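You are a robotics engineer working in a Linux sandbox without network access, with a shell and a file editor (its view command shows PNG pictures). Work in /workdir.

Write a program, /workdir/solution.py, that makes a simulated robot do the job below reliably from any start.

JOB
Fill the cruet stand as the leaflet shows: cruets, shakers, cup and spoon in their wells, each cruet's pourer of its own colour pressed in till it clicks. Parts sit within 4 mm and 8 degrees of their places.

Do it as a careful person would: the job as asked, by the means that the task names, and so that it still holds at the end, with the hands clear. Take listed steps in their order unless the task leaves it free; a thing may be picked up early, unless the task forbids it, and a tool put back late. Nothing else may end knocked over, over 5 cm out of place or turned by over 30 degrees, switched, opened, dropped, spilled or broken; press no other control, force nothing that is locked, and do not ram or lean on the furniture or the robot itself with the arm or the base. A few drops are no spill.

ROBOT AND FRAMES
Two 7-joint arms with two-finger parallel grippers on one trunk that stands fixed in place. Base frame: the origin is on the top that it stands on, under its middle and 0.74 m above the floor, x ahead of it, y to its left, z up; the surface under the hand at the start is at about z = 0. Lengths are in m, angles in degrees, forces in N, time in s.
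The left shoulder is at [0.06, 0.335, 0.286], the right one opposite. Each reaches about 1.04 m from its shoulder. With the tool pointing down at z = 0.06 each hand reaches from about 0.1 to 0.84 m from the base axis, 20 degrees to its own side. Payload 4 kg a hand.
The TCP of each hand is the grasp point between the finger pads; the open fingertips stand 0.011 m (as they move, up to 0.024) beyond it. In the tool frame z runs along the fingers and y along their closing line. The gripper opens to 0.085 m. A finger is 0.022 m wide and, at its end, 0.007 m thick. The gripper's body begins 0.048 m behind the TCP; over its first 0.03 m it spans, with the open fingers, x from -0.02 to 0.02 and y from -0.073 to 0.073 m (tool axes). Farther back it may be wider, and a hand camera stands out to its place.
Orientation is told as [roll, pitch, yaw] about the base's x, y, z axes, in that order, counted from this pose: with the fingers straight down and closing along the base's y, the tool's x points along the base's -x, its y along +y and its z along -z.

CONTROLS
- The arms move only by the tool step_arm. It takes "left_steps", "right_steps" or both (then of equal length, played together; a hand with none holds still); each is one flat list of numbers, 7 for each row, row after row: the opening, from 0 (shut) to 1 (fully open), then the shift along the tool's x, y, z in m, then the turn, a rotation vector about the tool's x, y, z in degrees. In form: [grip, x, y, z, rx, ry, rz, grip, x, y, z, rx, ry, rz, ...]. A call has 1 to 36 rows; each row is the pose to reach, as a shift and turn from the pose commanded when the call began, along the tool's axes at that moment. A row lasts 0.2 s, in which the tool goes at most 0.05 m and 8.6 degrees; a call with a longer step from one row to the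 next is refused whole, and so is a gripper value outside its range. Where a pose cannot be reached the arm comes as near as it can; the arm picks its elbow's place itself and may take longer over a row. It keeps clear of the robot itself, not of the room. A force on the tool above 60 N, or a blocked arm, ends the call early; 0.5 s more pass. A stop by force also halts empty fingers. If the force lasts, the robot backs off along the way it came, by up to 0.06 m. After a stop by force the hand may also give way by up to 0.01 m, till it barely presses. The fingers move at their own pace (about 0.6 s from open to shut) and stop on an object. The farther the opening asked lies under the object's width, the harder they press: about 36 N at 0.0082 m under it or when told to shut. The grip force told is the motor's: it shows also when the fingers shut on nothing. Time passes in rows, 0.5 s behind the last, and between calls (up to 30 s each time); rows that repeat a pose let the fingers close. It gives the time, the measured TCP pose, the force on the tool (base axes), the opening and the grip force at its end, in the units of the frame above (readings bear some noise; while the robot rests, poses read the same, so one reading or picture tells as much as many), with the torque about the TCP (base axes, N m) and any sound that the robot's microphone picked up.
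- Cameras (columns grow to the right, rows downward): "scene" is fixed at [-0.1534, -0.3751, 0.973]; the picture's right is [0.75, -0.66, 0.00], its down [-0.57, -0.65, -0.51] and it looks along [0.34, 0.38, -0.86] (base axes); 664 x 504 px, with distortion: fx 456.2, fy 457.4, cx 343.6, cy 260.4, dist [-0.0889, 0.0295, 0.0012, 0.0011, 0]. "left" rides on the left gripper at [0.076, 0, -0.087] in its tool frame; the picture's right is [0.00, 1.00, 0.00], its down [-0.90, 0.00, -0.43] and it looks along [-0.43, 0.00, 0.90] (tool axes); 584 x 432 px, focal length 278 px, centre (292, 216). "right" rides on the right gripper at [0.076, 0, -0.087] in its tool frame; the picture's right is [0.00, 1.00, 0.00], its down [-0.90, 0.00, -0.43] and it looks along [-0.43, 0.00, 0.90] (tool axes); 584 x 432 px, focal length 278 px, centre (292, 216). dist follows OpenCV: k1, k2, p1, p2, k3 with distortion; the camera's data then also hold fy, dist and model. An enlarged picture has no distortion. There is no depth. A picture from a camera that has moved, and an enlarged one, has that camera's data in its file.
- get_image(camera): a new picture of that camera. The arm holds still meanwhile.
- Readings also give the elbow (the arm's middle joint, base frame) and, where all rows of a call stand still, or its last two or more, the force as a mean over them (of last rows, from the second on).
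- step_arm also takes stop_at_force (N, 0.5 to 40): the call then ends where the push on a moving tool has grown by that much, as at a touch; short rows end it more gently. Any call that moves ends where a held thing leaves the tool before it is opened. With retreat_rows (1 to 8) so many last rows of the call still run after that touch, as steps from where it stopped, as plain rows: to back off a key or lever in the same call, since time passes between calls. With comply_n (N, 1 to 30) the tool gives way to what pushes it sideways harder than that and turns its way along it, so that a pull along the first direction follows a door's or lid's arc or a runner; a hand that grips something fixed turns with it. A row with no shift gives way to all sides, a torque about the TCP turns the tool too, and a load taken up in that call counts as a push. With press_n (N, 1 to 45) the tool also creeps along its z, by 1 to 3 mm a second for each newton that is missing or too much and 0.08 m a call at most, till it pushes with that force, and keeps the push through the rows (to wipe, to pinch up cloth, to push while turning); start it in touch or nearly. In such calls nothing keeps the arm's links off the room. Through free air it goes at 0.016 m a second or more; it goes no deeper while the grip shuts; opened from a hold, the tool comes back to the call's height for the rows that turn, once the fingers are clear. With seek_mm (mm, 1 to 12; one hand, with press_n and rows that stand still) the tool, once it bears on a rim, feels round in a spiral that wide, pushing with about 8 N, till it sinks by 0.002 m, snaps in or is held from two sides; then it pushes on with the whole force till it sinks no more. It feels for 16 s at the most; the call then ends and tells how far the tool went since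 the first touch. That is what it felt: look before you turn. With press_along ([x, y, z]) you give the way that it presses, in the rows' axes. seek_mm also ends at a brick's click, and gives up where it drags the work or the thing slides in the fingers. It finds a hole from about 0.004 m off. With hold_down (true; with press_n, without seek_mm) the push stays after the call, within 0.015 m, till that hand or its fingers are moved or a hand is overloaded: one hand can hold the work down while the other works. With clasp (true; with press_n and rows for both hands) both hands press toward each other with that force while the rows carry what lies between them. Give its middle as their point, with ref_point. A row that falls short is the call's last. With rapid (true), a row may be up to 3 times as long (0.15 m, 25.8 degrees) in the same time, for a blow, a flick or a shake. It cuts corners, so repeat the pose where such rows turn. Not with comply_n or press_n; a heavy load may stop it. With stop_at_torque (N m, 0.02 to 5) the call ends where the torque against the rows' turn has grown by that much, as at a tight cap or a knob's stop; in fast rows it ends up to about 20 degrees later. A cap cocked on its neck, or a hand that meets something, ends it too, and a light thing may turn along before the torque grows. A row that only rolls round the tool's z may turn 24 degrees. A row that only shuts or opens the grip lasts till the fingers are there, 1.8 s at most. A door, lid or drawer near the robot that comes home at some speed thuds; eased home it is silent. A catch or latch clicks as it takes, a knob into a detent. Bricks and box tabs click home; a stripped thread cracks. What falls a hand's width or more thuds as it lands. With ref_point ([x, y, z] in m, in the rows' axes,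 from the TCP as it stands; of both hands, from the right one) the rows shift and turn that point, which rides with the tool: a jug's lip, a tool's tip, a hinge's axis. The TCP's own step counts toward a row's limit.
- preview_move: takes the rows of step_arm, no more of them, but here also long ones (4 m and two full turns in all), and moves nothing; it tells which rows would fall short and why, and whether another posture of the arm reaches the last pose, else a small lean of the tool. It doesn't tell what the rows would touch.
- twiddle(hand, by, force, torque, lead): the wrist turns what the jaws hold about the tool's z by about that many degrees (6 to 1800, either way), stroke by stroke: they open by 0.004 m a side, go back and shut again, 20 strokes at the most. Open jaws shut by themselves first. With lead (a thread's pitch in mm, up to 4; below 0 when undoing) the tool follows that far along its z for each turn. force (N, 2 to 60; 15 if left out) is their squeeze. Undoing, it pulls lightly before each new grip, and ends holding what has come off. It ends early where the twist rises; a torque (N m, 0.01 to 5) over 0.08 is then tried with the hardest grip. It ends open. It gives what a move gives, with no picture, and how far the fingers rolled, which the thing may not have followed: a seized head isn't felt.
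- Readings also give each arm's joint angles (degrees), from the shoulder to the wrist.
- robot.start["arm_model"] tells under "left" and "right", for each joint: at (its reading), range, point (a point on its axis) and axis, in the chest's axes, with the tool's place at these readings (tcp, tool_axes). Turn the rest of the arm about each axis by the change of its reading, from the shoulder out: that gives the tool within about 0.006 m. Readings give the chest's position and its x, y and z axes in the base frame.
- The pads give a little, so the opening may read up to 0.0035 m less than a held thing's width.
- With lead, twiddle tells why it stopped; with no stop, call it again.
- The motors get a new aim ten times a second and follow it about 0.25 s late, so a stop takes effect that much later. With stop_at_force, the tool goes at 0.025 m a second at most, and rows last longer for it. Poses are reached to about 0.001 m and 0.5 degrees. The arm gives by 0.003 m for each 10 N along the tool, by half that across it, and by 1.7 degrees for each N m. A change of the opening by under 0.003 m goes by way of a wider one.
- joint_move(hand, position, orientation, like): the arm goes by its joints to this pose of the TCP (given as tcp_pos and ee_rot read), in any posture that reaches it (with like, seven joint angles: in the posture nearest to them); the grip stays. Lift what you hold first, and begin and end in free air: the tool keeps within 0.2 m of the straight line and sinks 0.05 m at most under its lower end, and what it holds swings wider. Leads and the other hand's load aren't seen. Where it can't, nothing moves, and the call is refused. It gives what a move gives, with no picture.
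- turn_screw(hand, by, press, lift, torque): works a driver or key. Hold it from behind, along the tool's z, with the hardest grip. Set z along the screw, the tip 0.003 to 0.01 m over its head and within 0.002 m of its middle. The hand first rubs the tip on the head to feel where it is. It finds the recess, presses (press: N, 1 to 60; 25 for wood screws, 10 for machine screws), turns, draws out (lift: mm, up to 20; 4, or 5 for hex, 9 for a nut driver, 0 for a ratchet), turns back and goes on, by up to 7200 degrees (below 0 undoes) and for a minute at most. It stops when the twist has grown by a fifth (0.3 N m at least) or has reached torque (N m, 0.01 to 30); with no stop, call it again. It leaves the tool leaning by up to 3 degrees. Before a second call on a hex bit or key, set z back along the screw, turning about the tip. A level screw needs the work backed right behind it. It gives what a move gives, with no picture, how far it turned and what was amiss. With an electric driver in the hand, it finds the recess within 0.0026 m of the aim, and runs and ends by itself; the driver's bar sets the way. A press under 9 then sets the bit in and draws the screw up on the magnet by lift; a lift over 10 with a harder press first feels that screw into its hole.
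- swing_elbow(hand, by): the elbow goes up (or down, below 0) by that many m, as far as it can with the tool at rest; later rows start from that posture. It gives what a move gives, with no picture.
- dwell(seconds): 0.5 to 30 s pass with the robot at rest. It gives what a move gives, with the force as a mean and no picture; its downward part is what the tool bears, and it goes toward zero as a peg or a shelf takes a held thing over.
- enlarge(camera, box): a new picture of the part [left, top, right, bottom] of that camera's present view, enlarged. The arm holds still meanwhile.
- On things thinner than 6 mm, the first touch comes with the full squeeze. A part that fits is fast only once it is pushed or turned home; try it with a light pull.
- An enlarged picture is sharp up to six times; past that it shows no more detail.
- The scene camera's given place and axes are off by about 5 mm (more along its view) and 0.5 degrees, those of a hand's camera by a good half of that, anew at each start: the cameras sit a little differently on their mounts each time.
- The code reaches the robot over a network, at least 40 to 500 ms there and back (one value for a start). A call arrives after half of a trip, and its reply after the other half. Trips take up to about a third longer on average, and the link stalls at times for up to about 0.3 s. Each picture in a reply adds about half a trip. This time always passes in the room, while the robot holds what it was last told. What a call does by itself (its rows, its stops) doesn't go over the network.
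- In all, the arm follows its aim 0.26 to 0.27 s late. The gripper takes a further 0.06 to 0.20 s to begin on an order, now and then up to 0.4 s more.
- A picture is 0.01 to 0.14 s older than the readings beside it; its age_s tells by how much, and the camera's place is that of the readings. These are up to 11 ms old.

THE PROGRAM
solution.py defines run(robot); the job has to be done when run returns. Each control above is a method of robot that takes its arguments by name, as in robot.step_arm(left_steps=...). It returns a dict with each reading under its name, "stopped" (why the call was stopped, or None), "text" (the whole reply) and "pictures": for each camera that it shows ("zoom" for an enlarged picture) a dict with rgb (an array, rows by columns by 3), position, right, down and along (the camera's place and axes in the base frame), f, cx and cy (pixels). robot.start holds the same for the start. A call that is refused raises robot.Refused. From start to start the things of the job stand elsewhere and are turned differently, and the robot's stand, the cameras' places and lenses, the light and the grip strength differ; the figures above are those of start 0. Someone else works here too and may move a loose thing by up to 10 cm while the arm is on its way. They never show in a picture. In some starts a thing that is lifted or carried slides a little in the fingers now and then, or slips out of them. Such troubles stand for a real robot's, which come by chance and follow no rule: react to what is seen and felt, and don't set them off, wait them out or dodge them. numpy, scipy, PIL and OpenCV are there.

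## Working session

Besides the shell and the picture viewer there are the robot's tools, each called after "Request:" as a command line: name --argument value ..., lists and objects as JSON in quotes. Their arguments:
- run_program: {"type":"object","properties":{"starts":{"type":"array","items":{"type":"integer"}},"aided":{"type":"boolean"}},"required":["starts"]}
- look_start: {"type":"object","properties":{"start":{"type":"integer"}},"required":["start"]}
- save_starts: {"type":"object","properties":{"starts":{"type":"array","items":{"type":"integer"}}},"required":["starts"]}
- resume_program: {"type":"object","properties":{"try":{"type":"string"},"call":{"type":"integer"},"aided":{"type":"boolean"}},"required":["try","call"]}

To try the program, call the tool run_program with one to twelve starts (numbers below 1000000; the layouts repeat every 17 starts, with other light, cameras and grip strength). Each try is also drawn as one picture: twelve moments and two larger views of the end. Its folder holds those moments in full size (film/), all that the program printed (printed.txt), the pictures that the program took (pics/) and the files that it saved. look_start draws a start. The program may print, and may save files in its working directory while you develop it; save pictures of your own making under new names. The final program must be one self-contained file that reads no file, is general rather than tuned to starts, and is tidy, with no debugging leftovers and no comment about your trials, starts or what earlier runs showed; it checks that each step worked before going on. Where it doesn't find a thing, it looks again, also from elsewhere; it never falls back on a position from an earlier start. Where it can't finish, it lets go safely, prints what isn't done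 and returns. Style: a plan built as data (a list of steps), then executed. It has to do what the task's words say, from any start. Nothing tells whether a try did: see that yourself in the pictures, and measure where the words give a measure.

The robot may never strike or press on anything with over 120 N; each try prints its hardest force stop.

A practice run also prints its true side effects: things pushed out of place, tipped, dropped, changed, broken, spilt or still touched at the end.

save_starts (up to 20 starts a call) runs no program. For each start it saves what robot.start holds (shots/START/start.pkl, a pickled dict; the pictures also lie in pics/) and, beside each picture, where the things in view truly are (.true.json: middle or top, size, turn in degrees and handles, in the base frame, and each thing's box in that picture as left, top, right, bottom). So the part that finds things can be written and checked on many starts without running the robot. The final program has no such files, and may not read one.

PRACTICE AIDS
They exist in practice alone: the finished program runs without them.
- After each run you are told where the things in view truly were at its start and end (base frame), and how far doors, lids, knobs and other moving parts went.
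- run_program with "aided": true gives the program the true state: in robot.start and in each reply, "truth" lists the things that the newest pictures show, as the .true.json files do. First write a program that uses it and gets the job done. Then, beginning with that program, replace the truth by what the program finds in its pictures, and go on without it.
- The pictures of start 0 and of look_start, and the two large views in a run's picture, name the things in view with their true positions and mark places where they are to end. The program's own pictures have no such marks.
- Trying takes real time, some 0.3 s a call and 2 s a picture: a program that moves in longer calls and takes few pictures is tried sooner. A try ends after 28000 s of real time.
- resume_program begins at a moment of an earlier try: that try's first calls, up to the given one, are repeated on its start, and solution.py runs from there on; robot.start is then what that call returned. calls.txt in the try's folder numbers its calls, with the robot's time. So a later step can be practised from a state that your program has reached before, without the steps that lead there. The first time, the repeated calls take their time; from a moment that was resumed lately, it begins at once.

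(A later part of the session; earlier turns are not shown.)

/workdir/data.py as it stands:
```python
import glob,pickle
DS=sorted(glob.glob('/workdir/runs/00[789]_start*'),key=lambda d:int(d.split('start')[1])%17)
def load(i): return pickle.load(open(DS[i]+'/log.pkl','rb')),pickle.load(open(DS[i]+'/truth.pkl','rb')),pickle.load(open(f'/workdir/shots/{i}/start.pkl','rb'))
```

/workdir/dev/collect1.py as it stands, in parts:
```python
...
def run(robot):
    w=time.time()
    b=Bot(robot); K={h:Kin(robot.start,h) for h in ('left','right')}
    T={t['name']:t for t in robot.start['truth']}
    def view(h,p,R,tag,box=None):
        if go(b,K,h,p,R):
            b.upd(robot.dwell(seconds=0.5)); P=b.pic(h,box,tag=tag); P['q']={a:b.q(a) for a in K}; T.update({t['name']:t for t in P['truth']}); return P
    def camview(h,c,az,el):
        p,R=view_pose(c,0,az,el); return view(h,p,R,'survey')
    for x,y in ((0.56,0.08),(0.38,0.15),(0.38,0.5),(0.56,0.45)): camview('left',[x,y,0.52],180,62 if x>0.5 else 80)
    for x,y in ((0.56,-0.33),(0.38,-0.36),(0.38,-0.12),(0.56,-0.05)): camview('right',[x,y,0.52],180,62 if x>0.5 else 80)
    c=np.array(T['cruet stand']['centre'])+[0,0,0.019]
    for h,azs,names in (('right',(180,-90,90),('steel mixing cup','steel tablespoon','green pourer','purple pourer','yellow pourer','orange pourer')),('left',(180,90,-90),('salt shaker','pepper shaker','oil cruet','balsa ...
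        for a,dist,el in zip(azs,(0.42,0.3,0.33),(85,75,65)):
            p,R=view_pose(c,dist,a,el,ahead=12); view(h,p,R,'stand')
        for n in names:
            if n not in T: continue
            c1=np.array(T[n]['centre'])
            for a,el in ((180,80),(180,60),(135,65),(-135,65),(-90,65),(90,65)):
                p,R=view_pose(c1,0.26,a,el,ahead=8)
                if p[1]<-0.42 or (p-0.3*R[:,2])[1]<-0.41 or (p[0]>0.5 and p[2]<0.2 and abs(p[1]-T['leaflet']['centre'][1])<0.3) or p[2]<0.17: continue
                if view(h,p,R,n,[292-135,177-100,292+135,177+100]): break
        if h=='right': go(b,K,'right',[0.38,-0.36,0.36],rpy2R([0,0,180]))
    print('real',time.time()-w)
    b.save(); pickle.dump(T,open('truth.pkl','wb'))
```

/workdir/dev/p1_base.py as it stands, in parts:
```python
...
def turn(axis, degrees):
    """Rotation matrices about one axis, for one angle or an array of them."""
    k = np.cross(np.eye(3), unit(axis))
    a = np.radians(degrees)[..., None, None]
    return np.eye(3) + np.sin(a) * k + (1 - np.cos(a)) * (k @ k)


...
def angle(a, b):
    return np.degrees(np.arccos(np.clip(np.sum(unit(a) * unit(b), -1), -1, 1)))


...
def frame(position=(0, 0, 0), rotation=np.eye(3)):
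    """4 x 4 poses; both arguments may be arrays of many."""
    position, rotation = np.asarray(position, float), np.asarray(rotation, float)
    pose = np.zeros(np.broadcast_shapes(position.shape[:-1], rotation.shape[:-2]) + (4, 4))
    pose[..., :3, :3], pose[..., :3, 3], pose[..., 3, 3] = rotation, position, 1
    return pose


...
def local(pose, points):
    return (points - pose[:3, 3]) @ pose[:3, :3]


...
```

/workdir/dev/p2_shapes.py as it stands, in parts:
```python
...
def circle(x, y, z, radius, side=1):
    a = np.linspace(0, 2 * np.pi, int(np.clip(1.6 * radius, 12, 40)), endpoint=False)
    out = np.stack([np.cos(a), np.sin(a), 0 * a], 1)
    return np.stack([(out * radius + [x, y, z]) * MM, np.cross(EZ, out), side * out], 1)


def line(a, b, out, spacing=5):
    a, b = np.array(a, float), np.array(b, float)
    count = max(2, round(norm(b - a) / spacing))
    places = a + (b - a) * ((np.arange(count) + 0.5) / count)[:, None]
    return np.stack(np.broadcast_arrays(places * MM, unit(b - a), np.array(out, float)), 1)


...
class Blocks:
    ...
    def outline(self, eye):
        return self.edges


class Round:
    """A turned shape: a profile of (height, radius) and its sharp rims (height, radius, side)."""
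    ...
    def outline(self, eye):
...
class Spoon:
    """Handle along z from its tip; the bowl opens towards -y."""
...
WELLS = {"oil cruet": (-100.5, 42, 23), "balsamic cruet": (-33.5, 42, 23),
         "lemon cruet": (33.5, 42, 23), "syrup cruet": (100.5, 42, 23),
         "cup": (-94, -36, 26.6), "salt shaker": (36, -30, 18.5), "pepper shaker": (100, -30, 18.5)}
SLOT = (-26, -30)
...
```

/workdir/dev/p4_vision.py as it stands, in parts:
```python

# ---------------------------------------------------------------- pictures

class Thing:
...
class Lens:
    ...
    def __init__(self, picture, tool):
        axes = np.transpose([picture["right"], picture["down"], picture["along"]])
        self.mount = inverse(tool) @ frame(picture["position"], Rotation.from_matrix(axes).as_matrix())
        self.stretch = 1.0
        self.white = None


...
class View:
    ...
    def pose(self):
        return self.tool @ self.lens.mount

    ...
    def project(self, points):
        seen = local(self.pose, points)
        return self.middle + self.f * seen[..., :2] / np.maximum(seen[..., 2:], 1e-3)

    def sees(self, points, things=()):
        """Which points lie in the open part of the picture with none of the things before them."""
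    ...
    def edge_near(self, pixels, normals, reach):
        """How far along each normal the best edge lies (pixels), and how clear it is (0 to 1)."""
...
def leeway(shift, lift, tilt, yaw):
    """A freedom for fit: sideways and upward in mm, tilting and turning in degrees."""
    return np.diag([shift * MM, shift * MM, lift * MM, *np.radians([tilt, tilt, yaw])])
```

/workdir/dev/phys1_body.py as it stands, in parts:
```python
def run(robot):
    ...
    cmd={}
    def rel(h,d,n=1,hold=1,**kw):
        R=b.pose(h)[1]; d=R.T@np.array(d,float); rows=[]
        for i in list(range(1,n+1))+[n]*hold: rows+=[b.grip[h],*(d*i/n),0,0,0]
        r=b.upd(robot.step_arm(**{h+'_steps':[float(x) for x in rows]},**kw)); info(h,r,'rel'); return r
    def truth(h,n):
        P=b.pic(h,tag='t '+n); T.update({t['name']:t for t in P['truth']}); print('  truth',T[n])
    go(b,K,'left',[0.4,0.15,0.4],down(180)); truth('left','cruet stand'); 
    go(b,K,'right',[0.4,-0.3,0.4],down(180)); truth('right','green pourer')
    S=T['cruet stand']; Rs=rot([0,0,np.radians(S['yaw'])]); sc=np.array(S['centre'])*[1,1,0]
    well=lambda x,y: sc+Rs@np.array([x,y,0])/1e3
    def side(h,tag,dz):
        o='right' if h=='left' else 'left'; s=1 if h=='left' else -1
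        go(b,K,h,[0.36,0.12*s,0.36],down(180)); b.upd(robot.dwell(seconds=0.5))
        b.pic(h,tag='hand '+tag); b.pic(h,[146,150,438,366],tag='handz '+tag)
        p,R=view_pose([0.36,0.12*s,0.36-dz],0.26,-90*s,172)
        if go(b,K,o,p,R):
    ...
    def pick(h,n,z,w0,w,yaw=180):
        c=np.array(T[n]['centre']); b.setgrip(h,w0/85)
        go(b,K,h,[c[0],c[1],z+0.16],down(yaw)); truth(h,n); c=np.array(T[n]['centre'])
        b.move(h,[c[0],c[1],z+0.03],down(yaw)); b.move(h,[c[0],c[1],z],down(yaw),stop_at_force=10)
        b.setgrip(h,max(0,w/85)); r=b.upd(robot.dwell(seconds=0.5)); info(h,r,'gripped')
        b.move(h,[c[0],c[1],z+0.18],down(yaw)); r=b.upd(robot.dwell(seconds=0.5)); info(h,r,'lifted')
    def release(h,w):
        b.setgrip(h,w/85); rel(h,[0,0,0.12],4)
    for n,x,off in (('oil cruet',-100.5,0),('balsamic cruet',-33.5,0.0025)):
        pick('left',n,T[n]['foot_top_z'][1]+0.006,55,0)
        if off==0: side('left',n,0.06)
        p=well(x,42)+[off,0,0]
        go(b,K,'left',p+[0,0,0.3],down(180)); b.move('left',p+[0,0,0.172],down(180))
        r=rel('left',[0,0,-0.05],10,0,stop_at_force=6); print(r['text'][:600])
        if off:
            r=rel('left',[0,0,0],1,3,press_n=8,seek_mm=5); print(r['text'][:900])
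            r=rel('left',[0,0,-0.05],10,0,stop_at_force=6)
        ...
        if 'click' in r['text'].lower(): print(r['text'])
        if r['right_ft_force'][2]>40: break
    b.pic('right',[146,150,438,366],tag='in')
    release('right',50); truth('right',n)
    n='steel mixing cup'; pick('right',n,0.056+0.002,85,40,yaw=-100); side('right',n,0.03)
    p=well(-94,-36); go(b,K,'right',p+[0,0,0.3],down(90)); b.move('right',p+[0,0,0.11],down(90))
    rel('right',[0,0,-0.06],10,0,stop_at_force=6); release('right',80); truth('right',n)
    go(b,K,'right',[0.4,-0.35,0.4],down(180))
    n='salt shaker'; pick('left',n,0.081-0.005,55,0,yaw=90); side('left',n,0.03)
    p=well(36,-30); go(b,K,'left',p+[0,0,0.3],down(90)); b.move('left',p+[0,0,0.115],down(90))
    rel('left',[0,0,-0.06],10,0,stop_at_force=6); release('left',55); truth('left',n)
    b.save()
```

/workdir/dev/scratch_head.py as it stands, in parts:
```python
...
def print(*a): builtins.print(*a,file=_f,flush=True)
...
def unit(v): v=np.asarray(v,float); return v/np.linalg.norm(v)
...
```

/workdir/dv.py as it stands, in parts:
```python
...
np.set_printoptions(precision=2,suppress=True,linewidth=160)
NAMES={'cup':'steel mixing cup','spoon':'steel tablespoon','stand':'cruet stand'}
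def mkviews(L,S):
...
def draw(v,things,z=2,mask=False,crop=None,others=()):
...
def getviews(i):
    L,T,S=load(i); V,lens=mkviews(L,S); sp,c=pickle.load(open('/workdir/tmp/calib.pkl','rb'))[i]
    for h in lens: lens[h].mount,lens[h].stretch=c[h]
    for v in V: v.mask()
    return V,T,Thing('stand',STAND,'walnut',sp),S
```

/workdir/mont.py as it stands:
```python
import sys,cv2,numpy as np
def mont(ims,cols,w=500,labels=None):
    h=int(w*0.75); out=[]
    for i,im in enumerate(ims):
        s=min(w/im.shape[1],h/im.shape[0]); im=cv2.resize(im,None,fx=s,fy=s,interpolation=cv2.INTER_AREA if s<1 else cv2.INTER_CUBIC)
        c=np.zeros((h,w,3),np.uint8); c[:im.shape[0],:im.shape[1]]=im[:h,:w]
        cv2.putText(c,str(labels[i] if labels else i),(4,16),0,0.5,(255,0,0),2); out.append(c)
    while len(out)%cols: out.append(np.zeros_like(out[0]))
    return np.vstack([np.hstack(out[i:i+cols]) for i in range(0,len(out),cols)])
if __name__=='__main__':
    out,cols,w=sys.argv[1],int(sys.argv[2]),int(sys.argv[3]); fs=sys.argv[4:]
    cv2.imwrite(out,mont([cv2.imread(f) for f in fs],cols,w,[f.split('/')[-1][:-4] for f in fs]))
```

View /workdir/tmp/a.png

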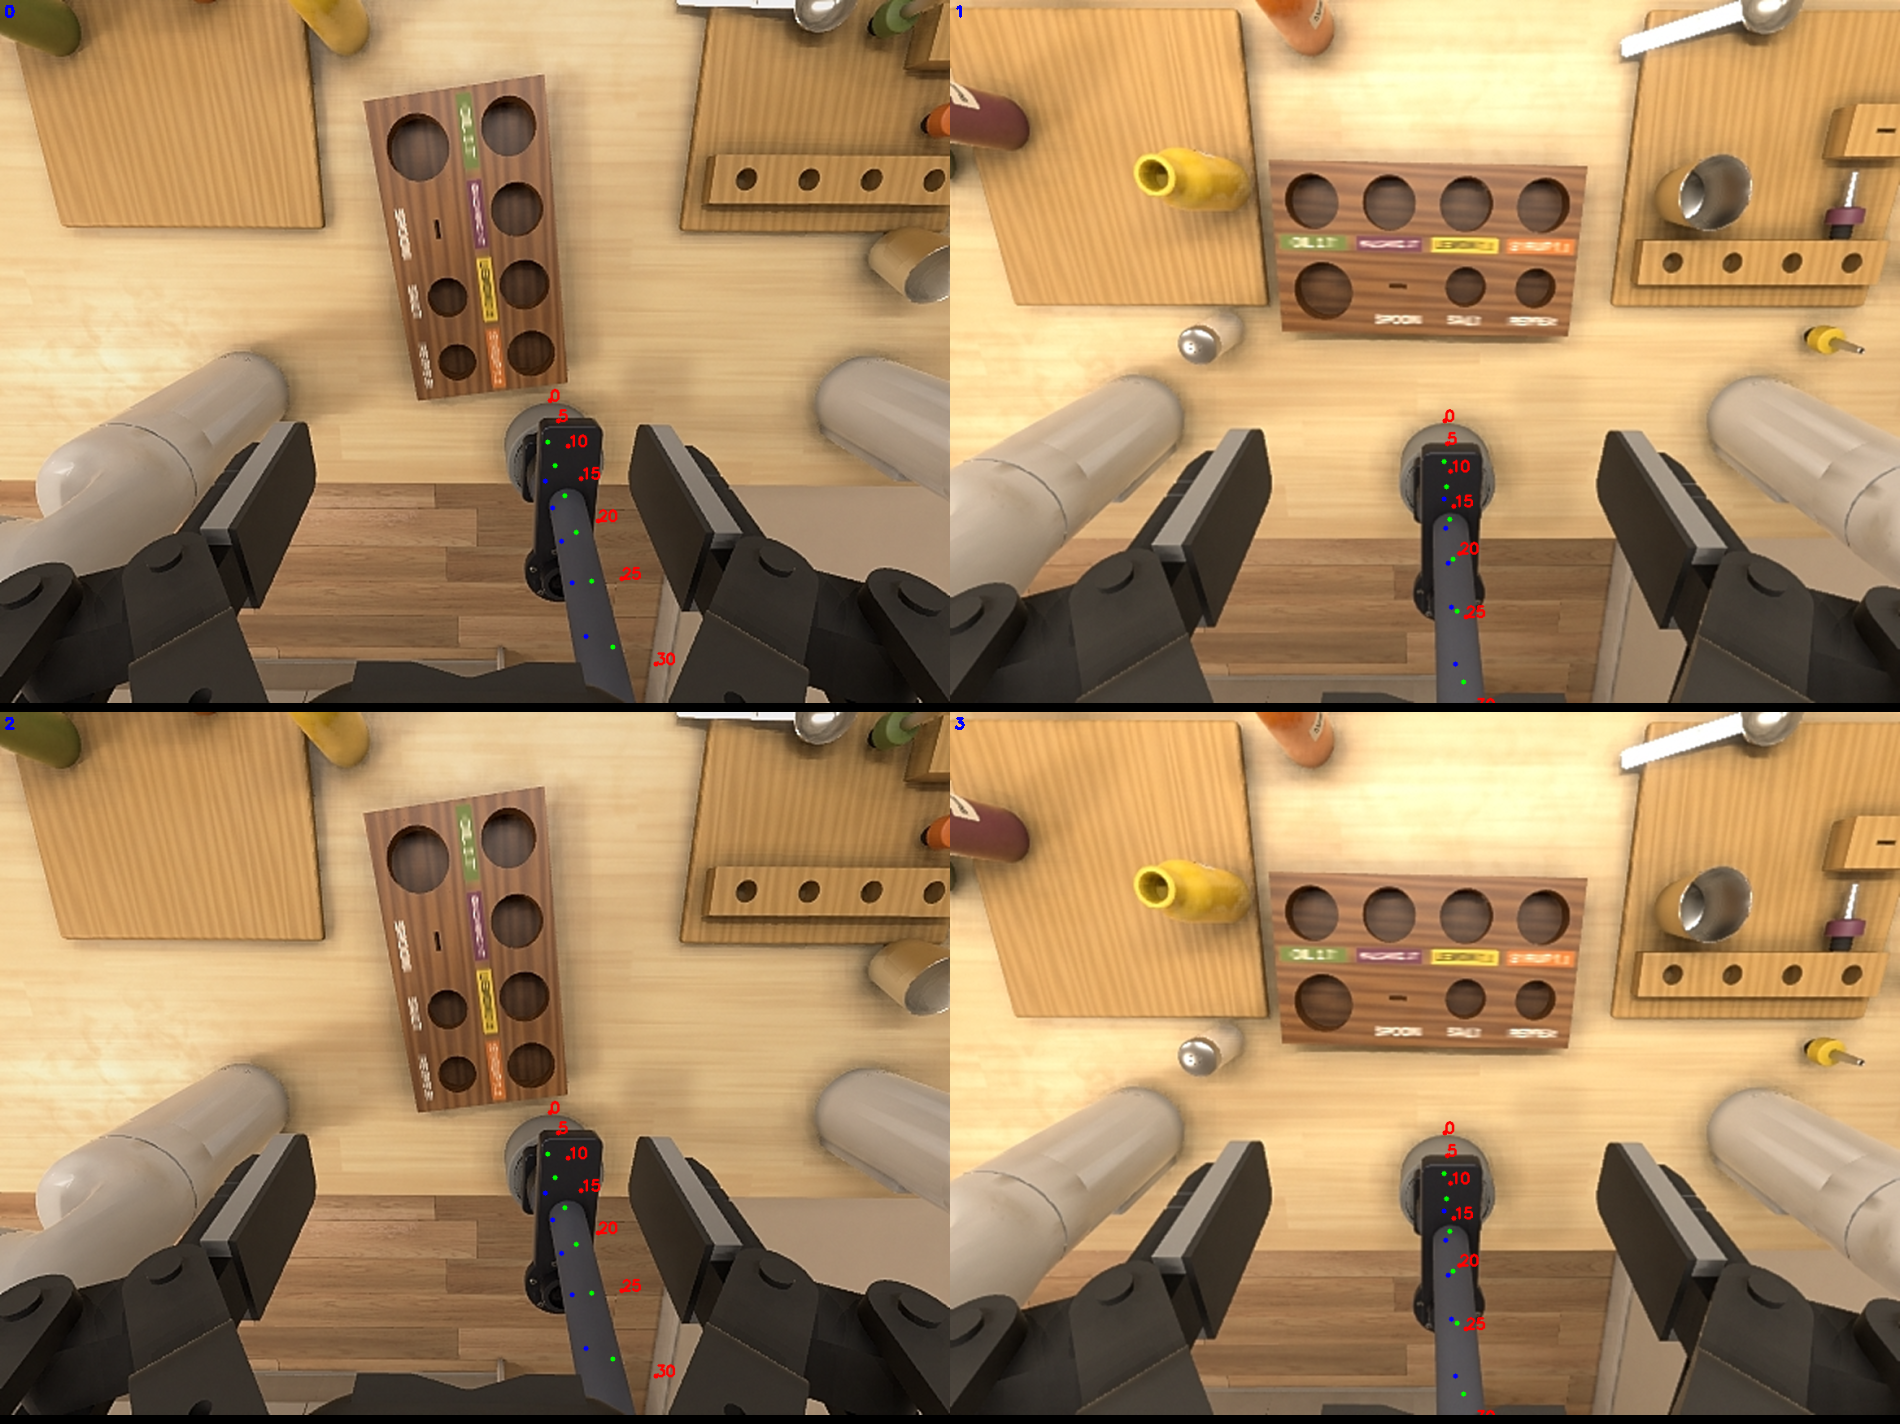

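```bash
cd /workdir && cat > t9.py <<'E'
from dv import *
ims=[]
for i in range(17):
    P=load(i)[2]['pictures']['scene']; R=np.array([P['right'],P['down'],P['along']])
    def pr(X):
        d=(X-P['position'])@R.T
        return cv2.projectPoints(d,np.zeros(3),np.zeros(3),np.array([[P['f'],0,P['cx']],[0,P.get('fy',P['f']),P['cy']],[0,0,1.]]),np.array(P.get('dist',[0]*5),float))[0][:,0]
    u=pr(np.array([[0,0,0.],[0,0,0.3]])); print(i,np.round(P['position'],2),u.round().ravel())
    if abs(P['position'][1])>0.5 and (u>0).all() and (u[:,0]<664).all() and (u[:,1]<504).all():
        im=cv2.resize(P['rgb'][...,::-1],None,fx=4,fy=4,interpolation=cv2.INTER_CUBIC)
        for z in np.arange(0,0.9,0.05):
            p=pr(np.array([[x,0,z] for x in(-0.1,-0.05,0,0.05)]))*4
            for k,q in enumerate(p): cv2.circle(im,tuple(q.astype(int)),2,[(255,255,0),(255,0,0),(0,255,0),(0,0,255)][k],-1)
            cv2.putText(im,str(int(round(z*100))),tuple(p[3].astype(int)),0,0.5,(0,0,255),1)
        c=u[1]*4; ims.append(cv2.getRectSubPix(im,(900,700),(float(c[0]),float(c[1]))))
cv2.imwrite('tmp/a.png',mont(ims[:4],2,900))
E
python3 t9.py
```

```text
0 [-0.15 -0.38  0.97] [286. 334. 266. 268.]
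1 [-0.04  0.13  1.18] [367. 356. 375. 341.]
2 [0.03 0.04 1.11] [354. 369. 358. 375.]
3 [0.08 0.12 1.11] [393. 341. 410. 330.]
4 [-0.06 -0.03  1.15] [333. 394. 329. 382.]
5 [0.01 0.86 0.76] [501. 288. 534. 160.]
6 [-0.84  2.    0.6 ] [437. 309. 440. 223.]
7 [0.02 0.02 1.13] [355. 424. 359. 428.]
8 [0.04 0.04 1.14] [362. 338. 369. 335.]
9 [-0.09 -0.    0.8 ] [343. 369. 343. 347.]
10 [-0.07 -0.17  1.09] [267. 443. 239. 414.]
11 [ 0.02 -0.17  1.15] [283. 305. 262. 291.]
12 [-0.09 -0.    0.81] [343. 397. 343. 374.]
13 [-0.32  1.57  0.46] [455. 324. 459. 207.]
14 [0.03 1.09 0.55] [539. 300. 562. 153.]
15 [ 0.01 -0.02  1.12] [331. 425. 326. 424.]
16 [-0.51  0.93  1.53] [417. 351. 427. 284.]
```

View /workdir/tmp/a.png

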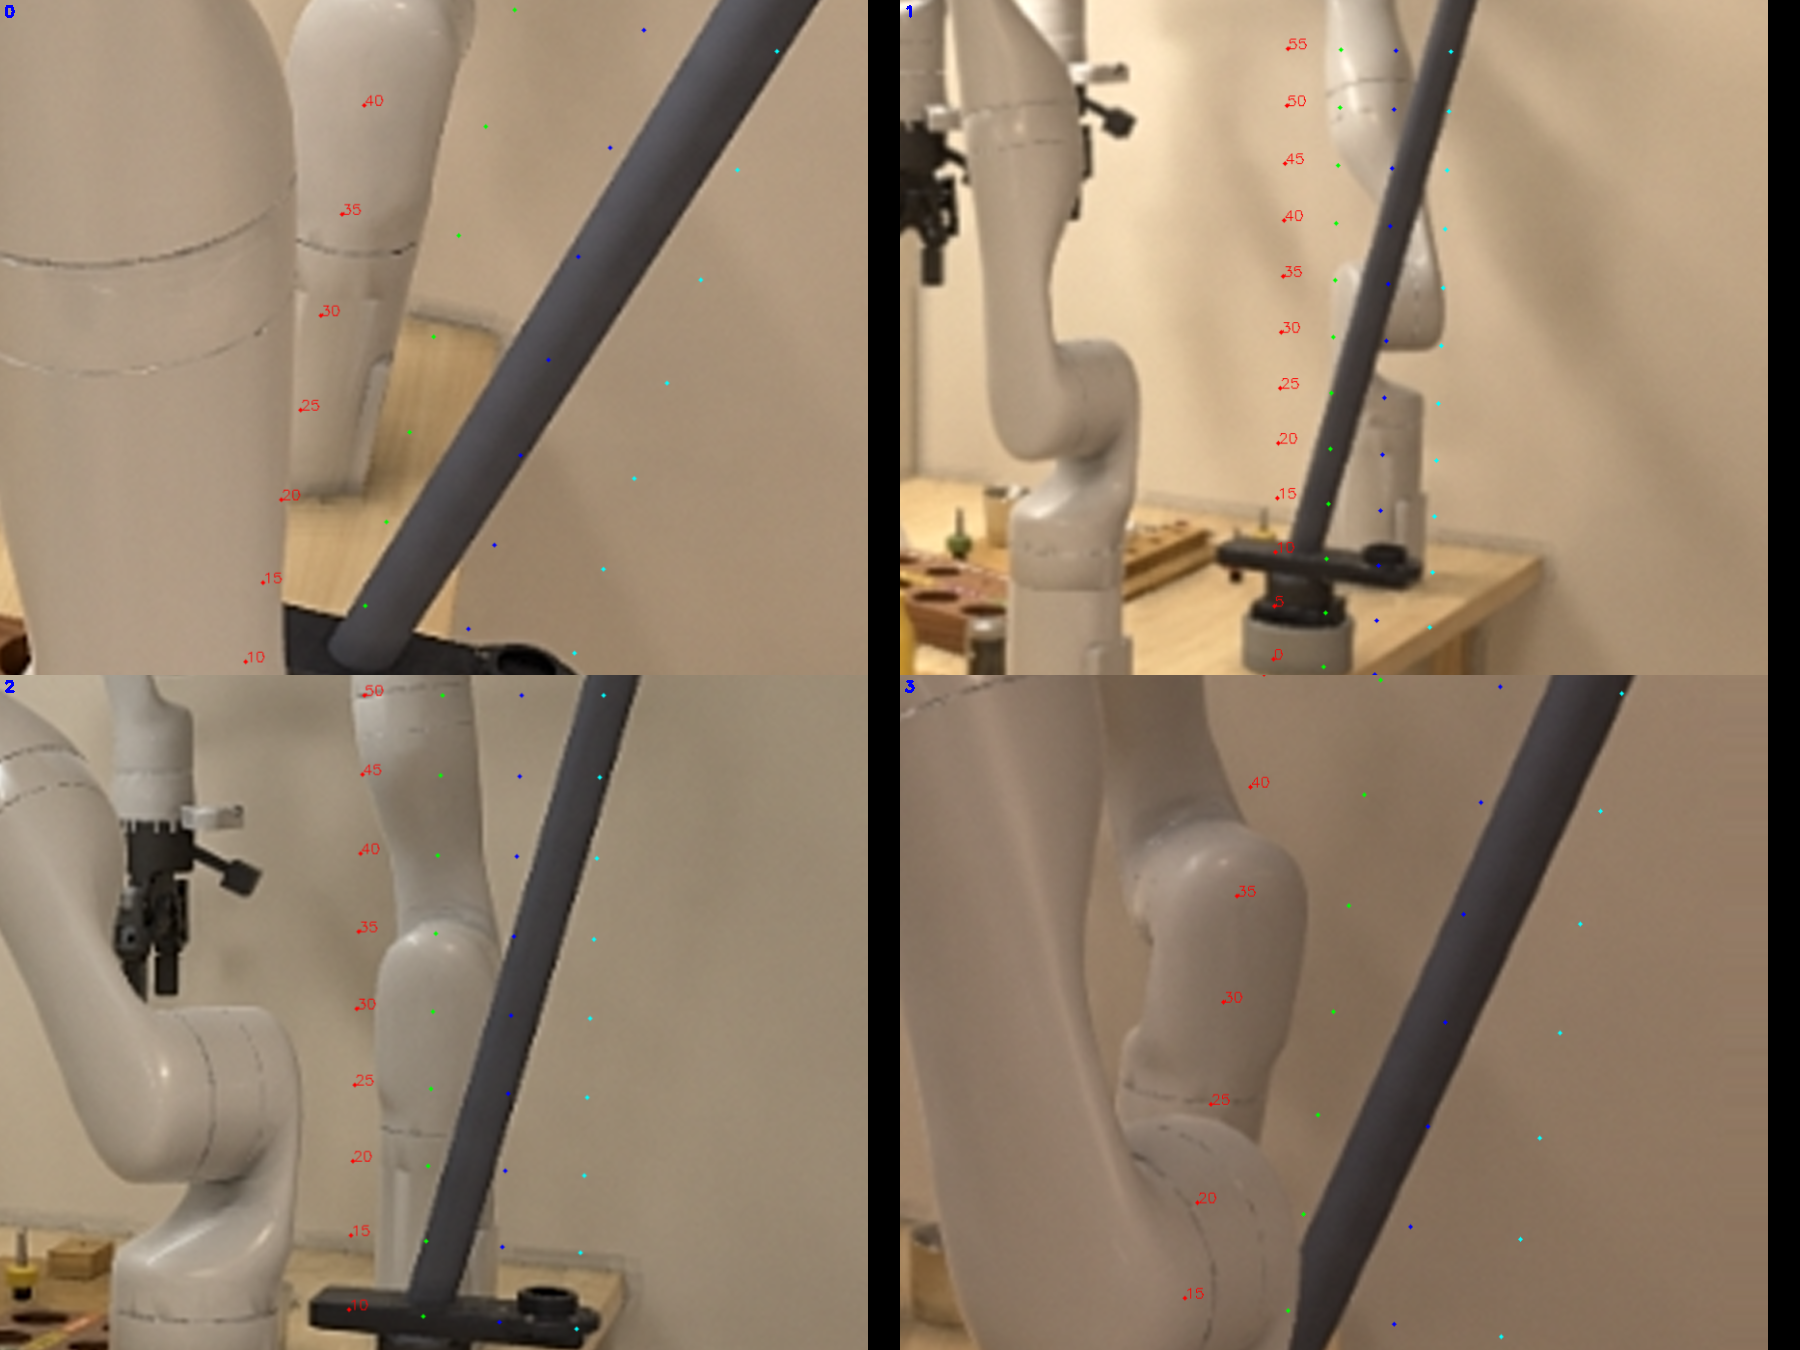

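```bash
cd /workdir && python3 - <<'E'
s=open('/workdir/dev/p3_arm.py').read()
a=s.index("TRUNK ="); b=s.index("\n",a)
s=s[:a]+"""TRUNK = np.array([(0, 0, 10, 0, 0, 40, 52), (50, -12, 102, -95, -12, 102, 24), (50, 12, 102, -95, 12, 102, 24),
                  (0, 0, 110, -190, 0, 800, 20)]) * MM"""+s[b:]
open('/workdir/dev/p3_arm.py','w').write(s)
E
cat >> dv.py <<'E'
def truthpose(t,length,sign=1):
    yaw,tilt=t['yaw'],t['tilt']
    R=turn(EZ,yaw)@turn(EX,tilt*sign) if tilt else turn(EZ,yaw)
    return frame(np.array(t['centre'])-R[:,2]*length/2,R)
E
cat > t10.py <<'E'
from dv import *
ims=[]
for i,n,Lg in ((1,'lemon cruet',118),(6,'balsamic cruet',118),(9,'pepper shaker',69),(4,'salt shaker',69),(3,'yellow pourer',58),(4,'green pourer',58),(3,'steel mixing cup',56),(4,'steel tablespoon',133)):
    V,T,st,S=getviews(i); vs=[v for v in V if v.tag==n]
    if not vs: print('none',n); continue
    v=vs[0]; p=truthpose(T[n],Lg*MM); c=np.array(T[n]['centre']); ax=p[:3,2]; side=unit(np.cross(ax,v.pose[:3,3]-c))
    k=(6.5 if Lg>100 else 11); W,H=960,440
    zz=(np.arange(W)-W/2)/k; yy=(np.arange(H)-H/2)/k
    X=c+MM*(zz[None,:,None]*ax+yy[:,None,None]*side)
    im=np.ascontiguousarray(cv2.remap(v.raw,v.project(X).astype(np.float32),None,cv2.INTER_CUBIC)[...,::-1])
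    for z in range(-10,150,10):
        u=int(W/2+(z-Lg/2)*k); cv2.line(im,(u,0),(u,H),(255,0,0),1); cv2.putText(im,str(z),(u+2,12),0,0.4,(255,0,0),1)
    for y in range(-30,31,10):
        u=int(H/2+y*k); cv2.line(im,(0,u),(W,u),(255,0,0),1)
    ims.append(im); print(n,angle(ax,v.pose[:3,3]-c))
cv2.imwrite('tmp/a.png',np.vstack([np.hstack(ims[i:i+2]) for i in range(0,len(ims)-1,2)]))
E
python3 t10.py
```

```text
lemon cruet 79.90253550862083
balsamic cruet 79.27742461596452
pepper shaker 99.56361439656759
salt shaker 99.73425166701266
none yellow pourer
none green pourer
steel mixing cup 92.55675962898877
none steel tablespoon
```

View /workdir/tmp/a.png

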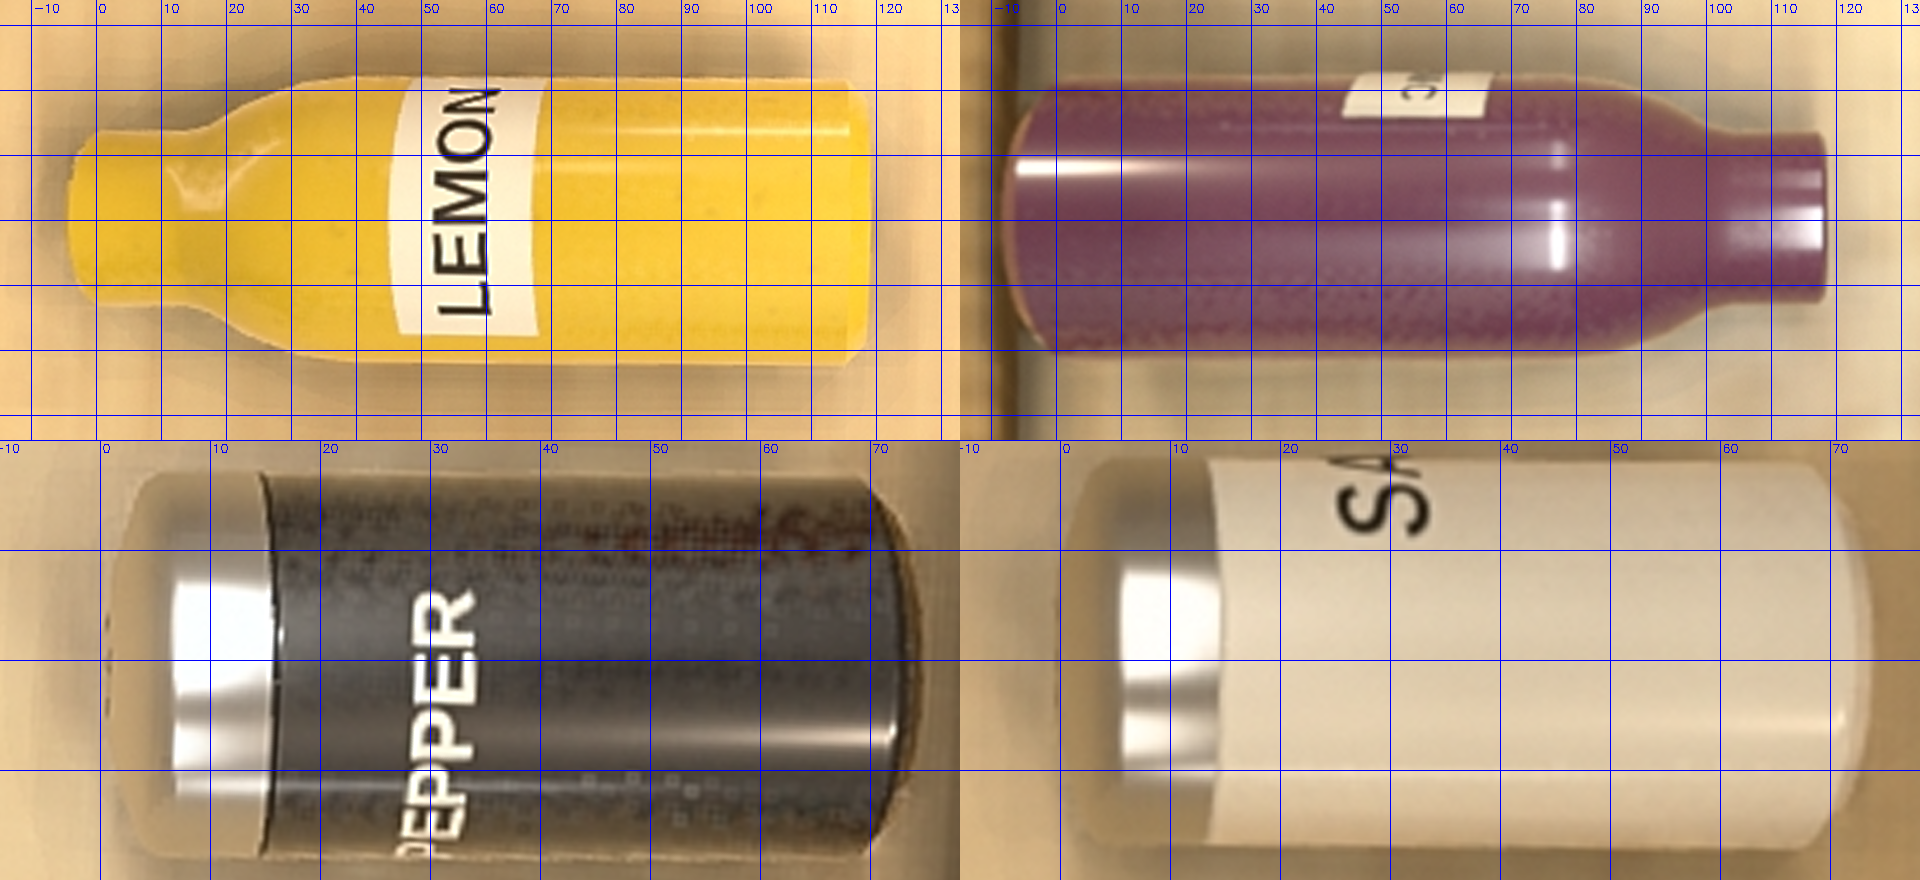

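```bash
cd /workdir && sed -i "s/^for i,n,Lg in .*/for i,n,Lg in ((1,'yellow pourer',58),(2,'green pourer',58),(3,'steel mixing cup',56),(9,'purple pourer',58),(3,'steel tablespoon',133),(14,'steel tablespoon',133)):/; s/k=(6.5 if Lg>100 else 11)/k=(6.5 if Lg>100 else 11 if Lg>57 else 7)/" t10.py && python3 t10.py
```

```text
yellow pourer 103.05343997852447
green pourer 88.1252477081552
steel mixing cup 92.55675962898877
purple pourer 83.03038698324542
none steel tablespoon
none steel tablespoon
```

View /workdir/tmp/a.png

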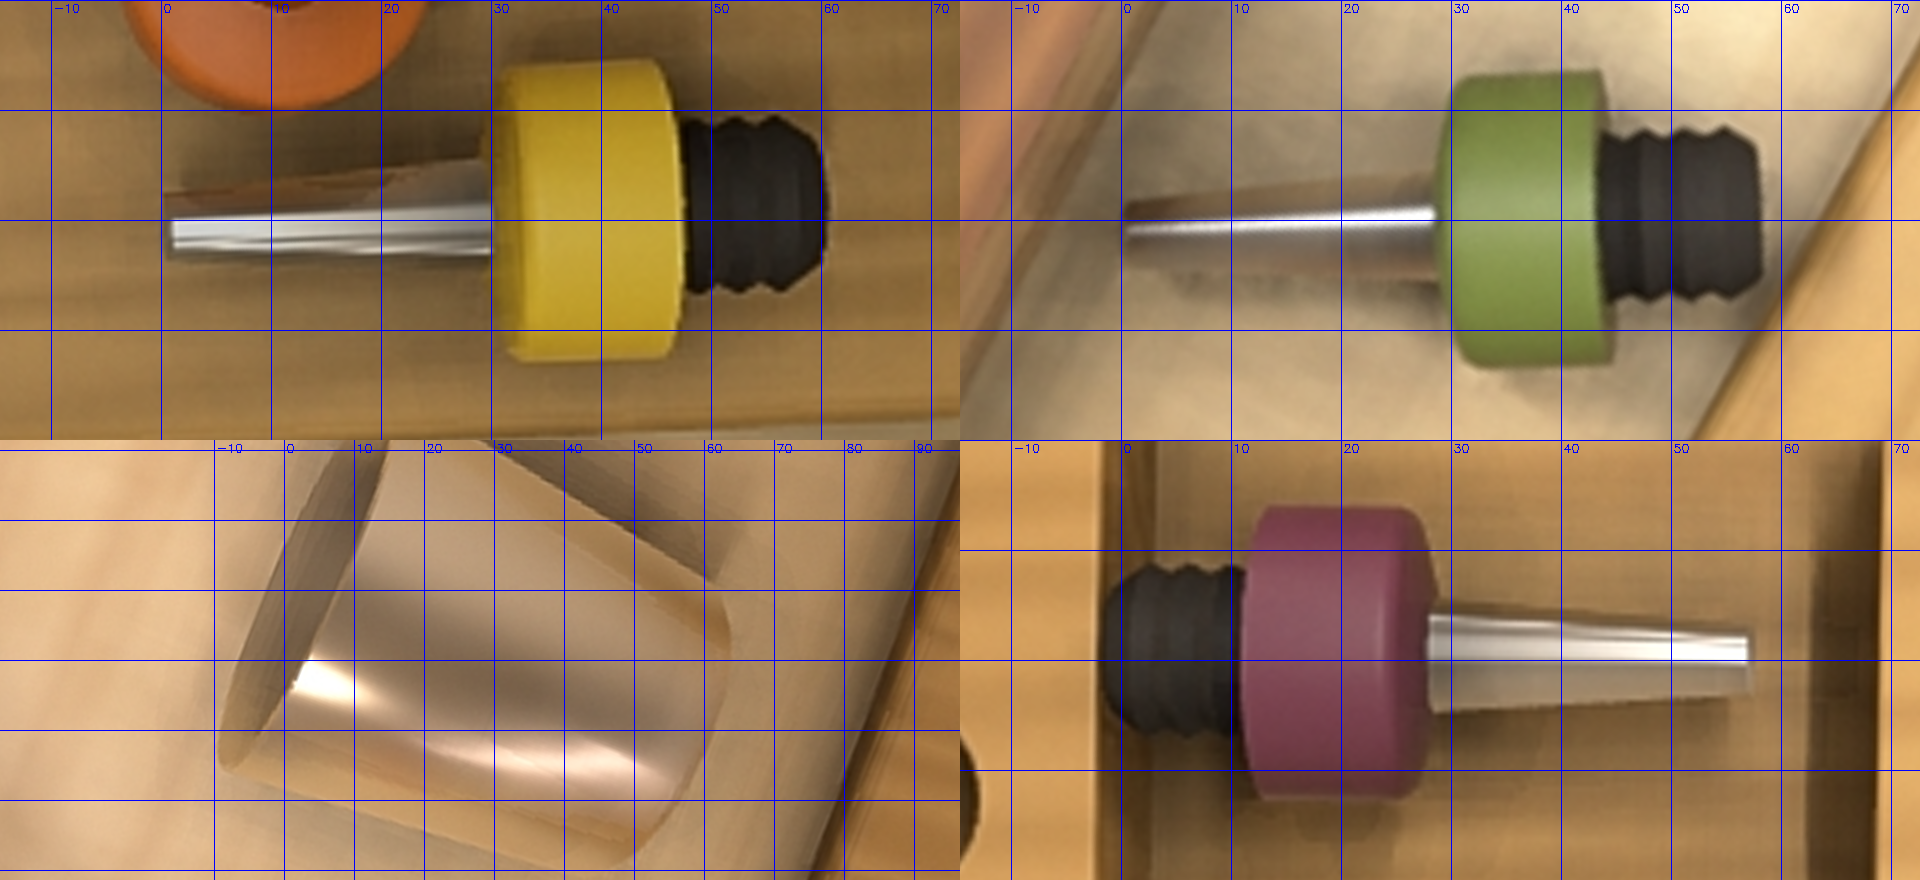

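```bash
cd /workdir && cat >> dev/p2_shapes.py <<'E'
CRUET = Round([(0, 19), (3, 22), (79, 22), (88, 20.3), (98, 15.7), (104, 13.1), (118, 13.1)],
              [(118, 13.0, 1), (118, 8.6, -1), (0, 19, 1), (3, 22, 1)])
POURER = Round([(0, 5.3), (3, 7.7), (13.99, 7.7), (14, 13.5), (26, 13.1), (28, 11), (30, 4.8), (58, 3)],
               [(14, 13.5, 1), (26, 13.1, 1), (58, 3, 1), (0, 5.3, 1)])
SHAKER = Round([(0, 15.3), (2, 17.4), (65, 17.5), (67.5, 14), (69, 7)], [(2, 17.4, 1), (55, 17.5, 1), (65, 17.5, 1)])
CUP = Round([(0, 21.3), (2, 23.4), (56, 28.8)], [(56, 28.6, 1), (1, 22.6, 1)])
SPOON = Spoon()
E
cat >> dv.py <<'E'
PARTS={'oil cruet':(CRUET,'green'),'balsamic cruet':(CRUET,'purple'),'lemon cruet':(CRUET,'yellow'),'syrup cruet':(CRUET,'orange'),
 'green pourer':(POURER,'green'),'purple pourer':(POURER,'purple'),'yellow pourer':(POURER,'yellow'),'orange pourer':(POURER,'orange'),
 'salt shaker':(SHAKER,'white'),'pepper shaker':(SHAKER,'black'),'cup':(CUP,'steel'),'spoon':(SPOON,'steel')}
def edgescore(t,views,others=()):
    s=[]
    for v in views:
        pl,px,n,den=v.outline(t,others)
        if len(pl): m,c=v.edge_near(px,n,np.full(len(px),2.0)); s.append(c*np.exp(-(m/1.0)**2))
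    return np.concatenate(s).mean() if s else 0
E
cat > t11.py <<'E'
from dv import *
out={}; ims={}
for i in range(17):
    V,T,st,S=getviews(i); out[i]={}
    for n,(sh,tone) in PARTS.items():
        t=T[NAMES.get(n,n)]; c=np.array(t['centre']); th=Thing(n,sh,tone); cand=[]
        if t['tilt']==0: cand=[frame(c-sh.centre)]; fr=leeway(2,1,1,0)
        else:
            fr=leeway(3,3,6,6)
            for az in np.arange(0,360,15):
                ax=turn(EZ,az)@[np.sin(np.radians(t['tilt'])),0,np.cos(np.radians(t['tilt']))]
                x=unit(np.cross(ax,EZ)); R=np.stack([x,np.cross(ax,x),ax],1)
                if R[2,1]>0: R=R@np.diag([-1,-1,1])
                cand.append(frame(c-R@(sh.centre+(EY*0.008 if n=='spoon' else 0)),R))
        res=[]
        for p in cand:
            vs=[v for v in V if v.sees(c[None],[st])[0] or v.tag==t['name']]
            if len(cand)>1: p=fit(th.at(p),vs,fr,np.array([7,4,2.5])*MM,[st])
            res.append((edgescore(th.at(p),vs,[st]),p))
        p=max(res,key=lambda r:r[0])[1]; th.pose=fit(th.at(p),vs,fr,np.array([3,2,1.5,1,1])*MM,[st]); out[i][n]=th.pose
        v=min(vs,key=lambda v:local(v.pose,c)[2]/v.f)
        ims.setdefault(n,[]).append(draw(v,[th],3 if v.f>300 else 6,crop=th))
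        if n in('spoon','cup') and t['tilt']: print(i,n,(th.centre-c)*1e3,t['tilt'],angle(th.pose[:3,2],EZ).round(1),th.pose[2,0].round(2),round(edgescore(th,vs),2))
pickle.dump(out,open('tmp/poses.pkl','wb'))
cv2.imwrite('tmp/a.png',mont(ims['spoon'][:12],4,500))
cv2.imwrite('tmp/b.png',mont(ims['cup'][:12]+ims['lemon cruet'][:6]+ims['green pourer'][:6]+ims['salt shaker'][3:9],6,330))
E
python3 t11.py
```

```text
0 spoon [-0.64  0.11  6.41] 93 91.6 -0.25 0.42
1 spoon [-0.49 -0.84  7.47] 75 75.0 0.03 0.48
2 spoon [-0.61  0.49  7.05] 87 87.7 -0.04 0.43
3 cup [ 0.23 -0.5   0.67] 84 83.8 -0.0 0.47
3 spoon [-0.37  0.24  7.12] 88 88.7 -0.0 0.55
4 spoon [0.2  0.3  7.08] 82 81.2 -0.09 0.51
5 spoon [-0.73 -0.09  6.54] 81 82.1 -0.01 0.52
6 spoon [-2.61 -0.1   7.39] 75 76.2 0.3 0.45
7 cup [ 0.2  -1.93  0.29] 18 18.7 -0.17 0.4
7 spoon [-0.51 -0.08  8.16] 82 81.6 0.01 0.52
8 spoon [-1.19  2.5   7.45] 65 63.3 0.07 0.51
9 spoon [-0.21  0.13  6.88] 80 80.2 0.01 0.59
10 cup [-0.37  0.32  1.06] 19 19.3 -0.16 0.43
10 spoon [-0.05  0.48  7.1 ] 78 78.8 -0.03 0.58
11 spoon [ 0.31 -0.76  8.4 ] 82 80.4 0.02 0.47
12 spoon [-2.16  1.45  7.36] 107 105.3 0.06 0.55
13 spoon [ 1.16 -1.98  6.69] 85 84.0 0.09 0.42
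14 spoon [0.58 0.2  7.35] 88 88.5 -0.01 0.58
15 spoon [-0.34 -0.48  6.98] 82 81.7 -0.03 0.53
16 spoon [-0.02  0.05  6.17] 82 80.7 0.07 0.43
```

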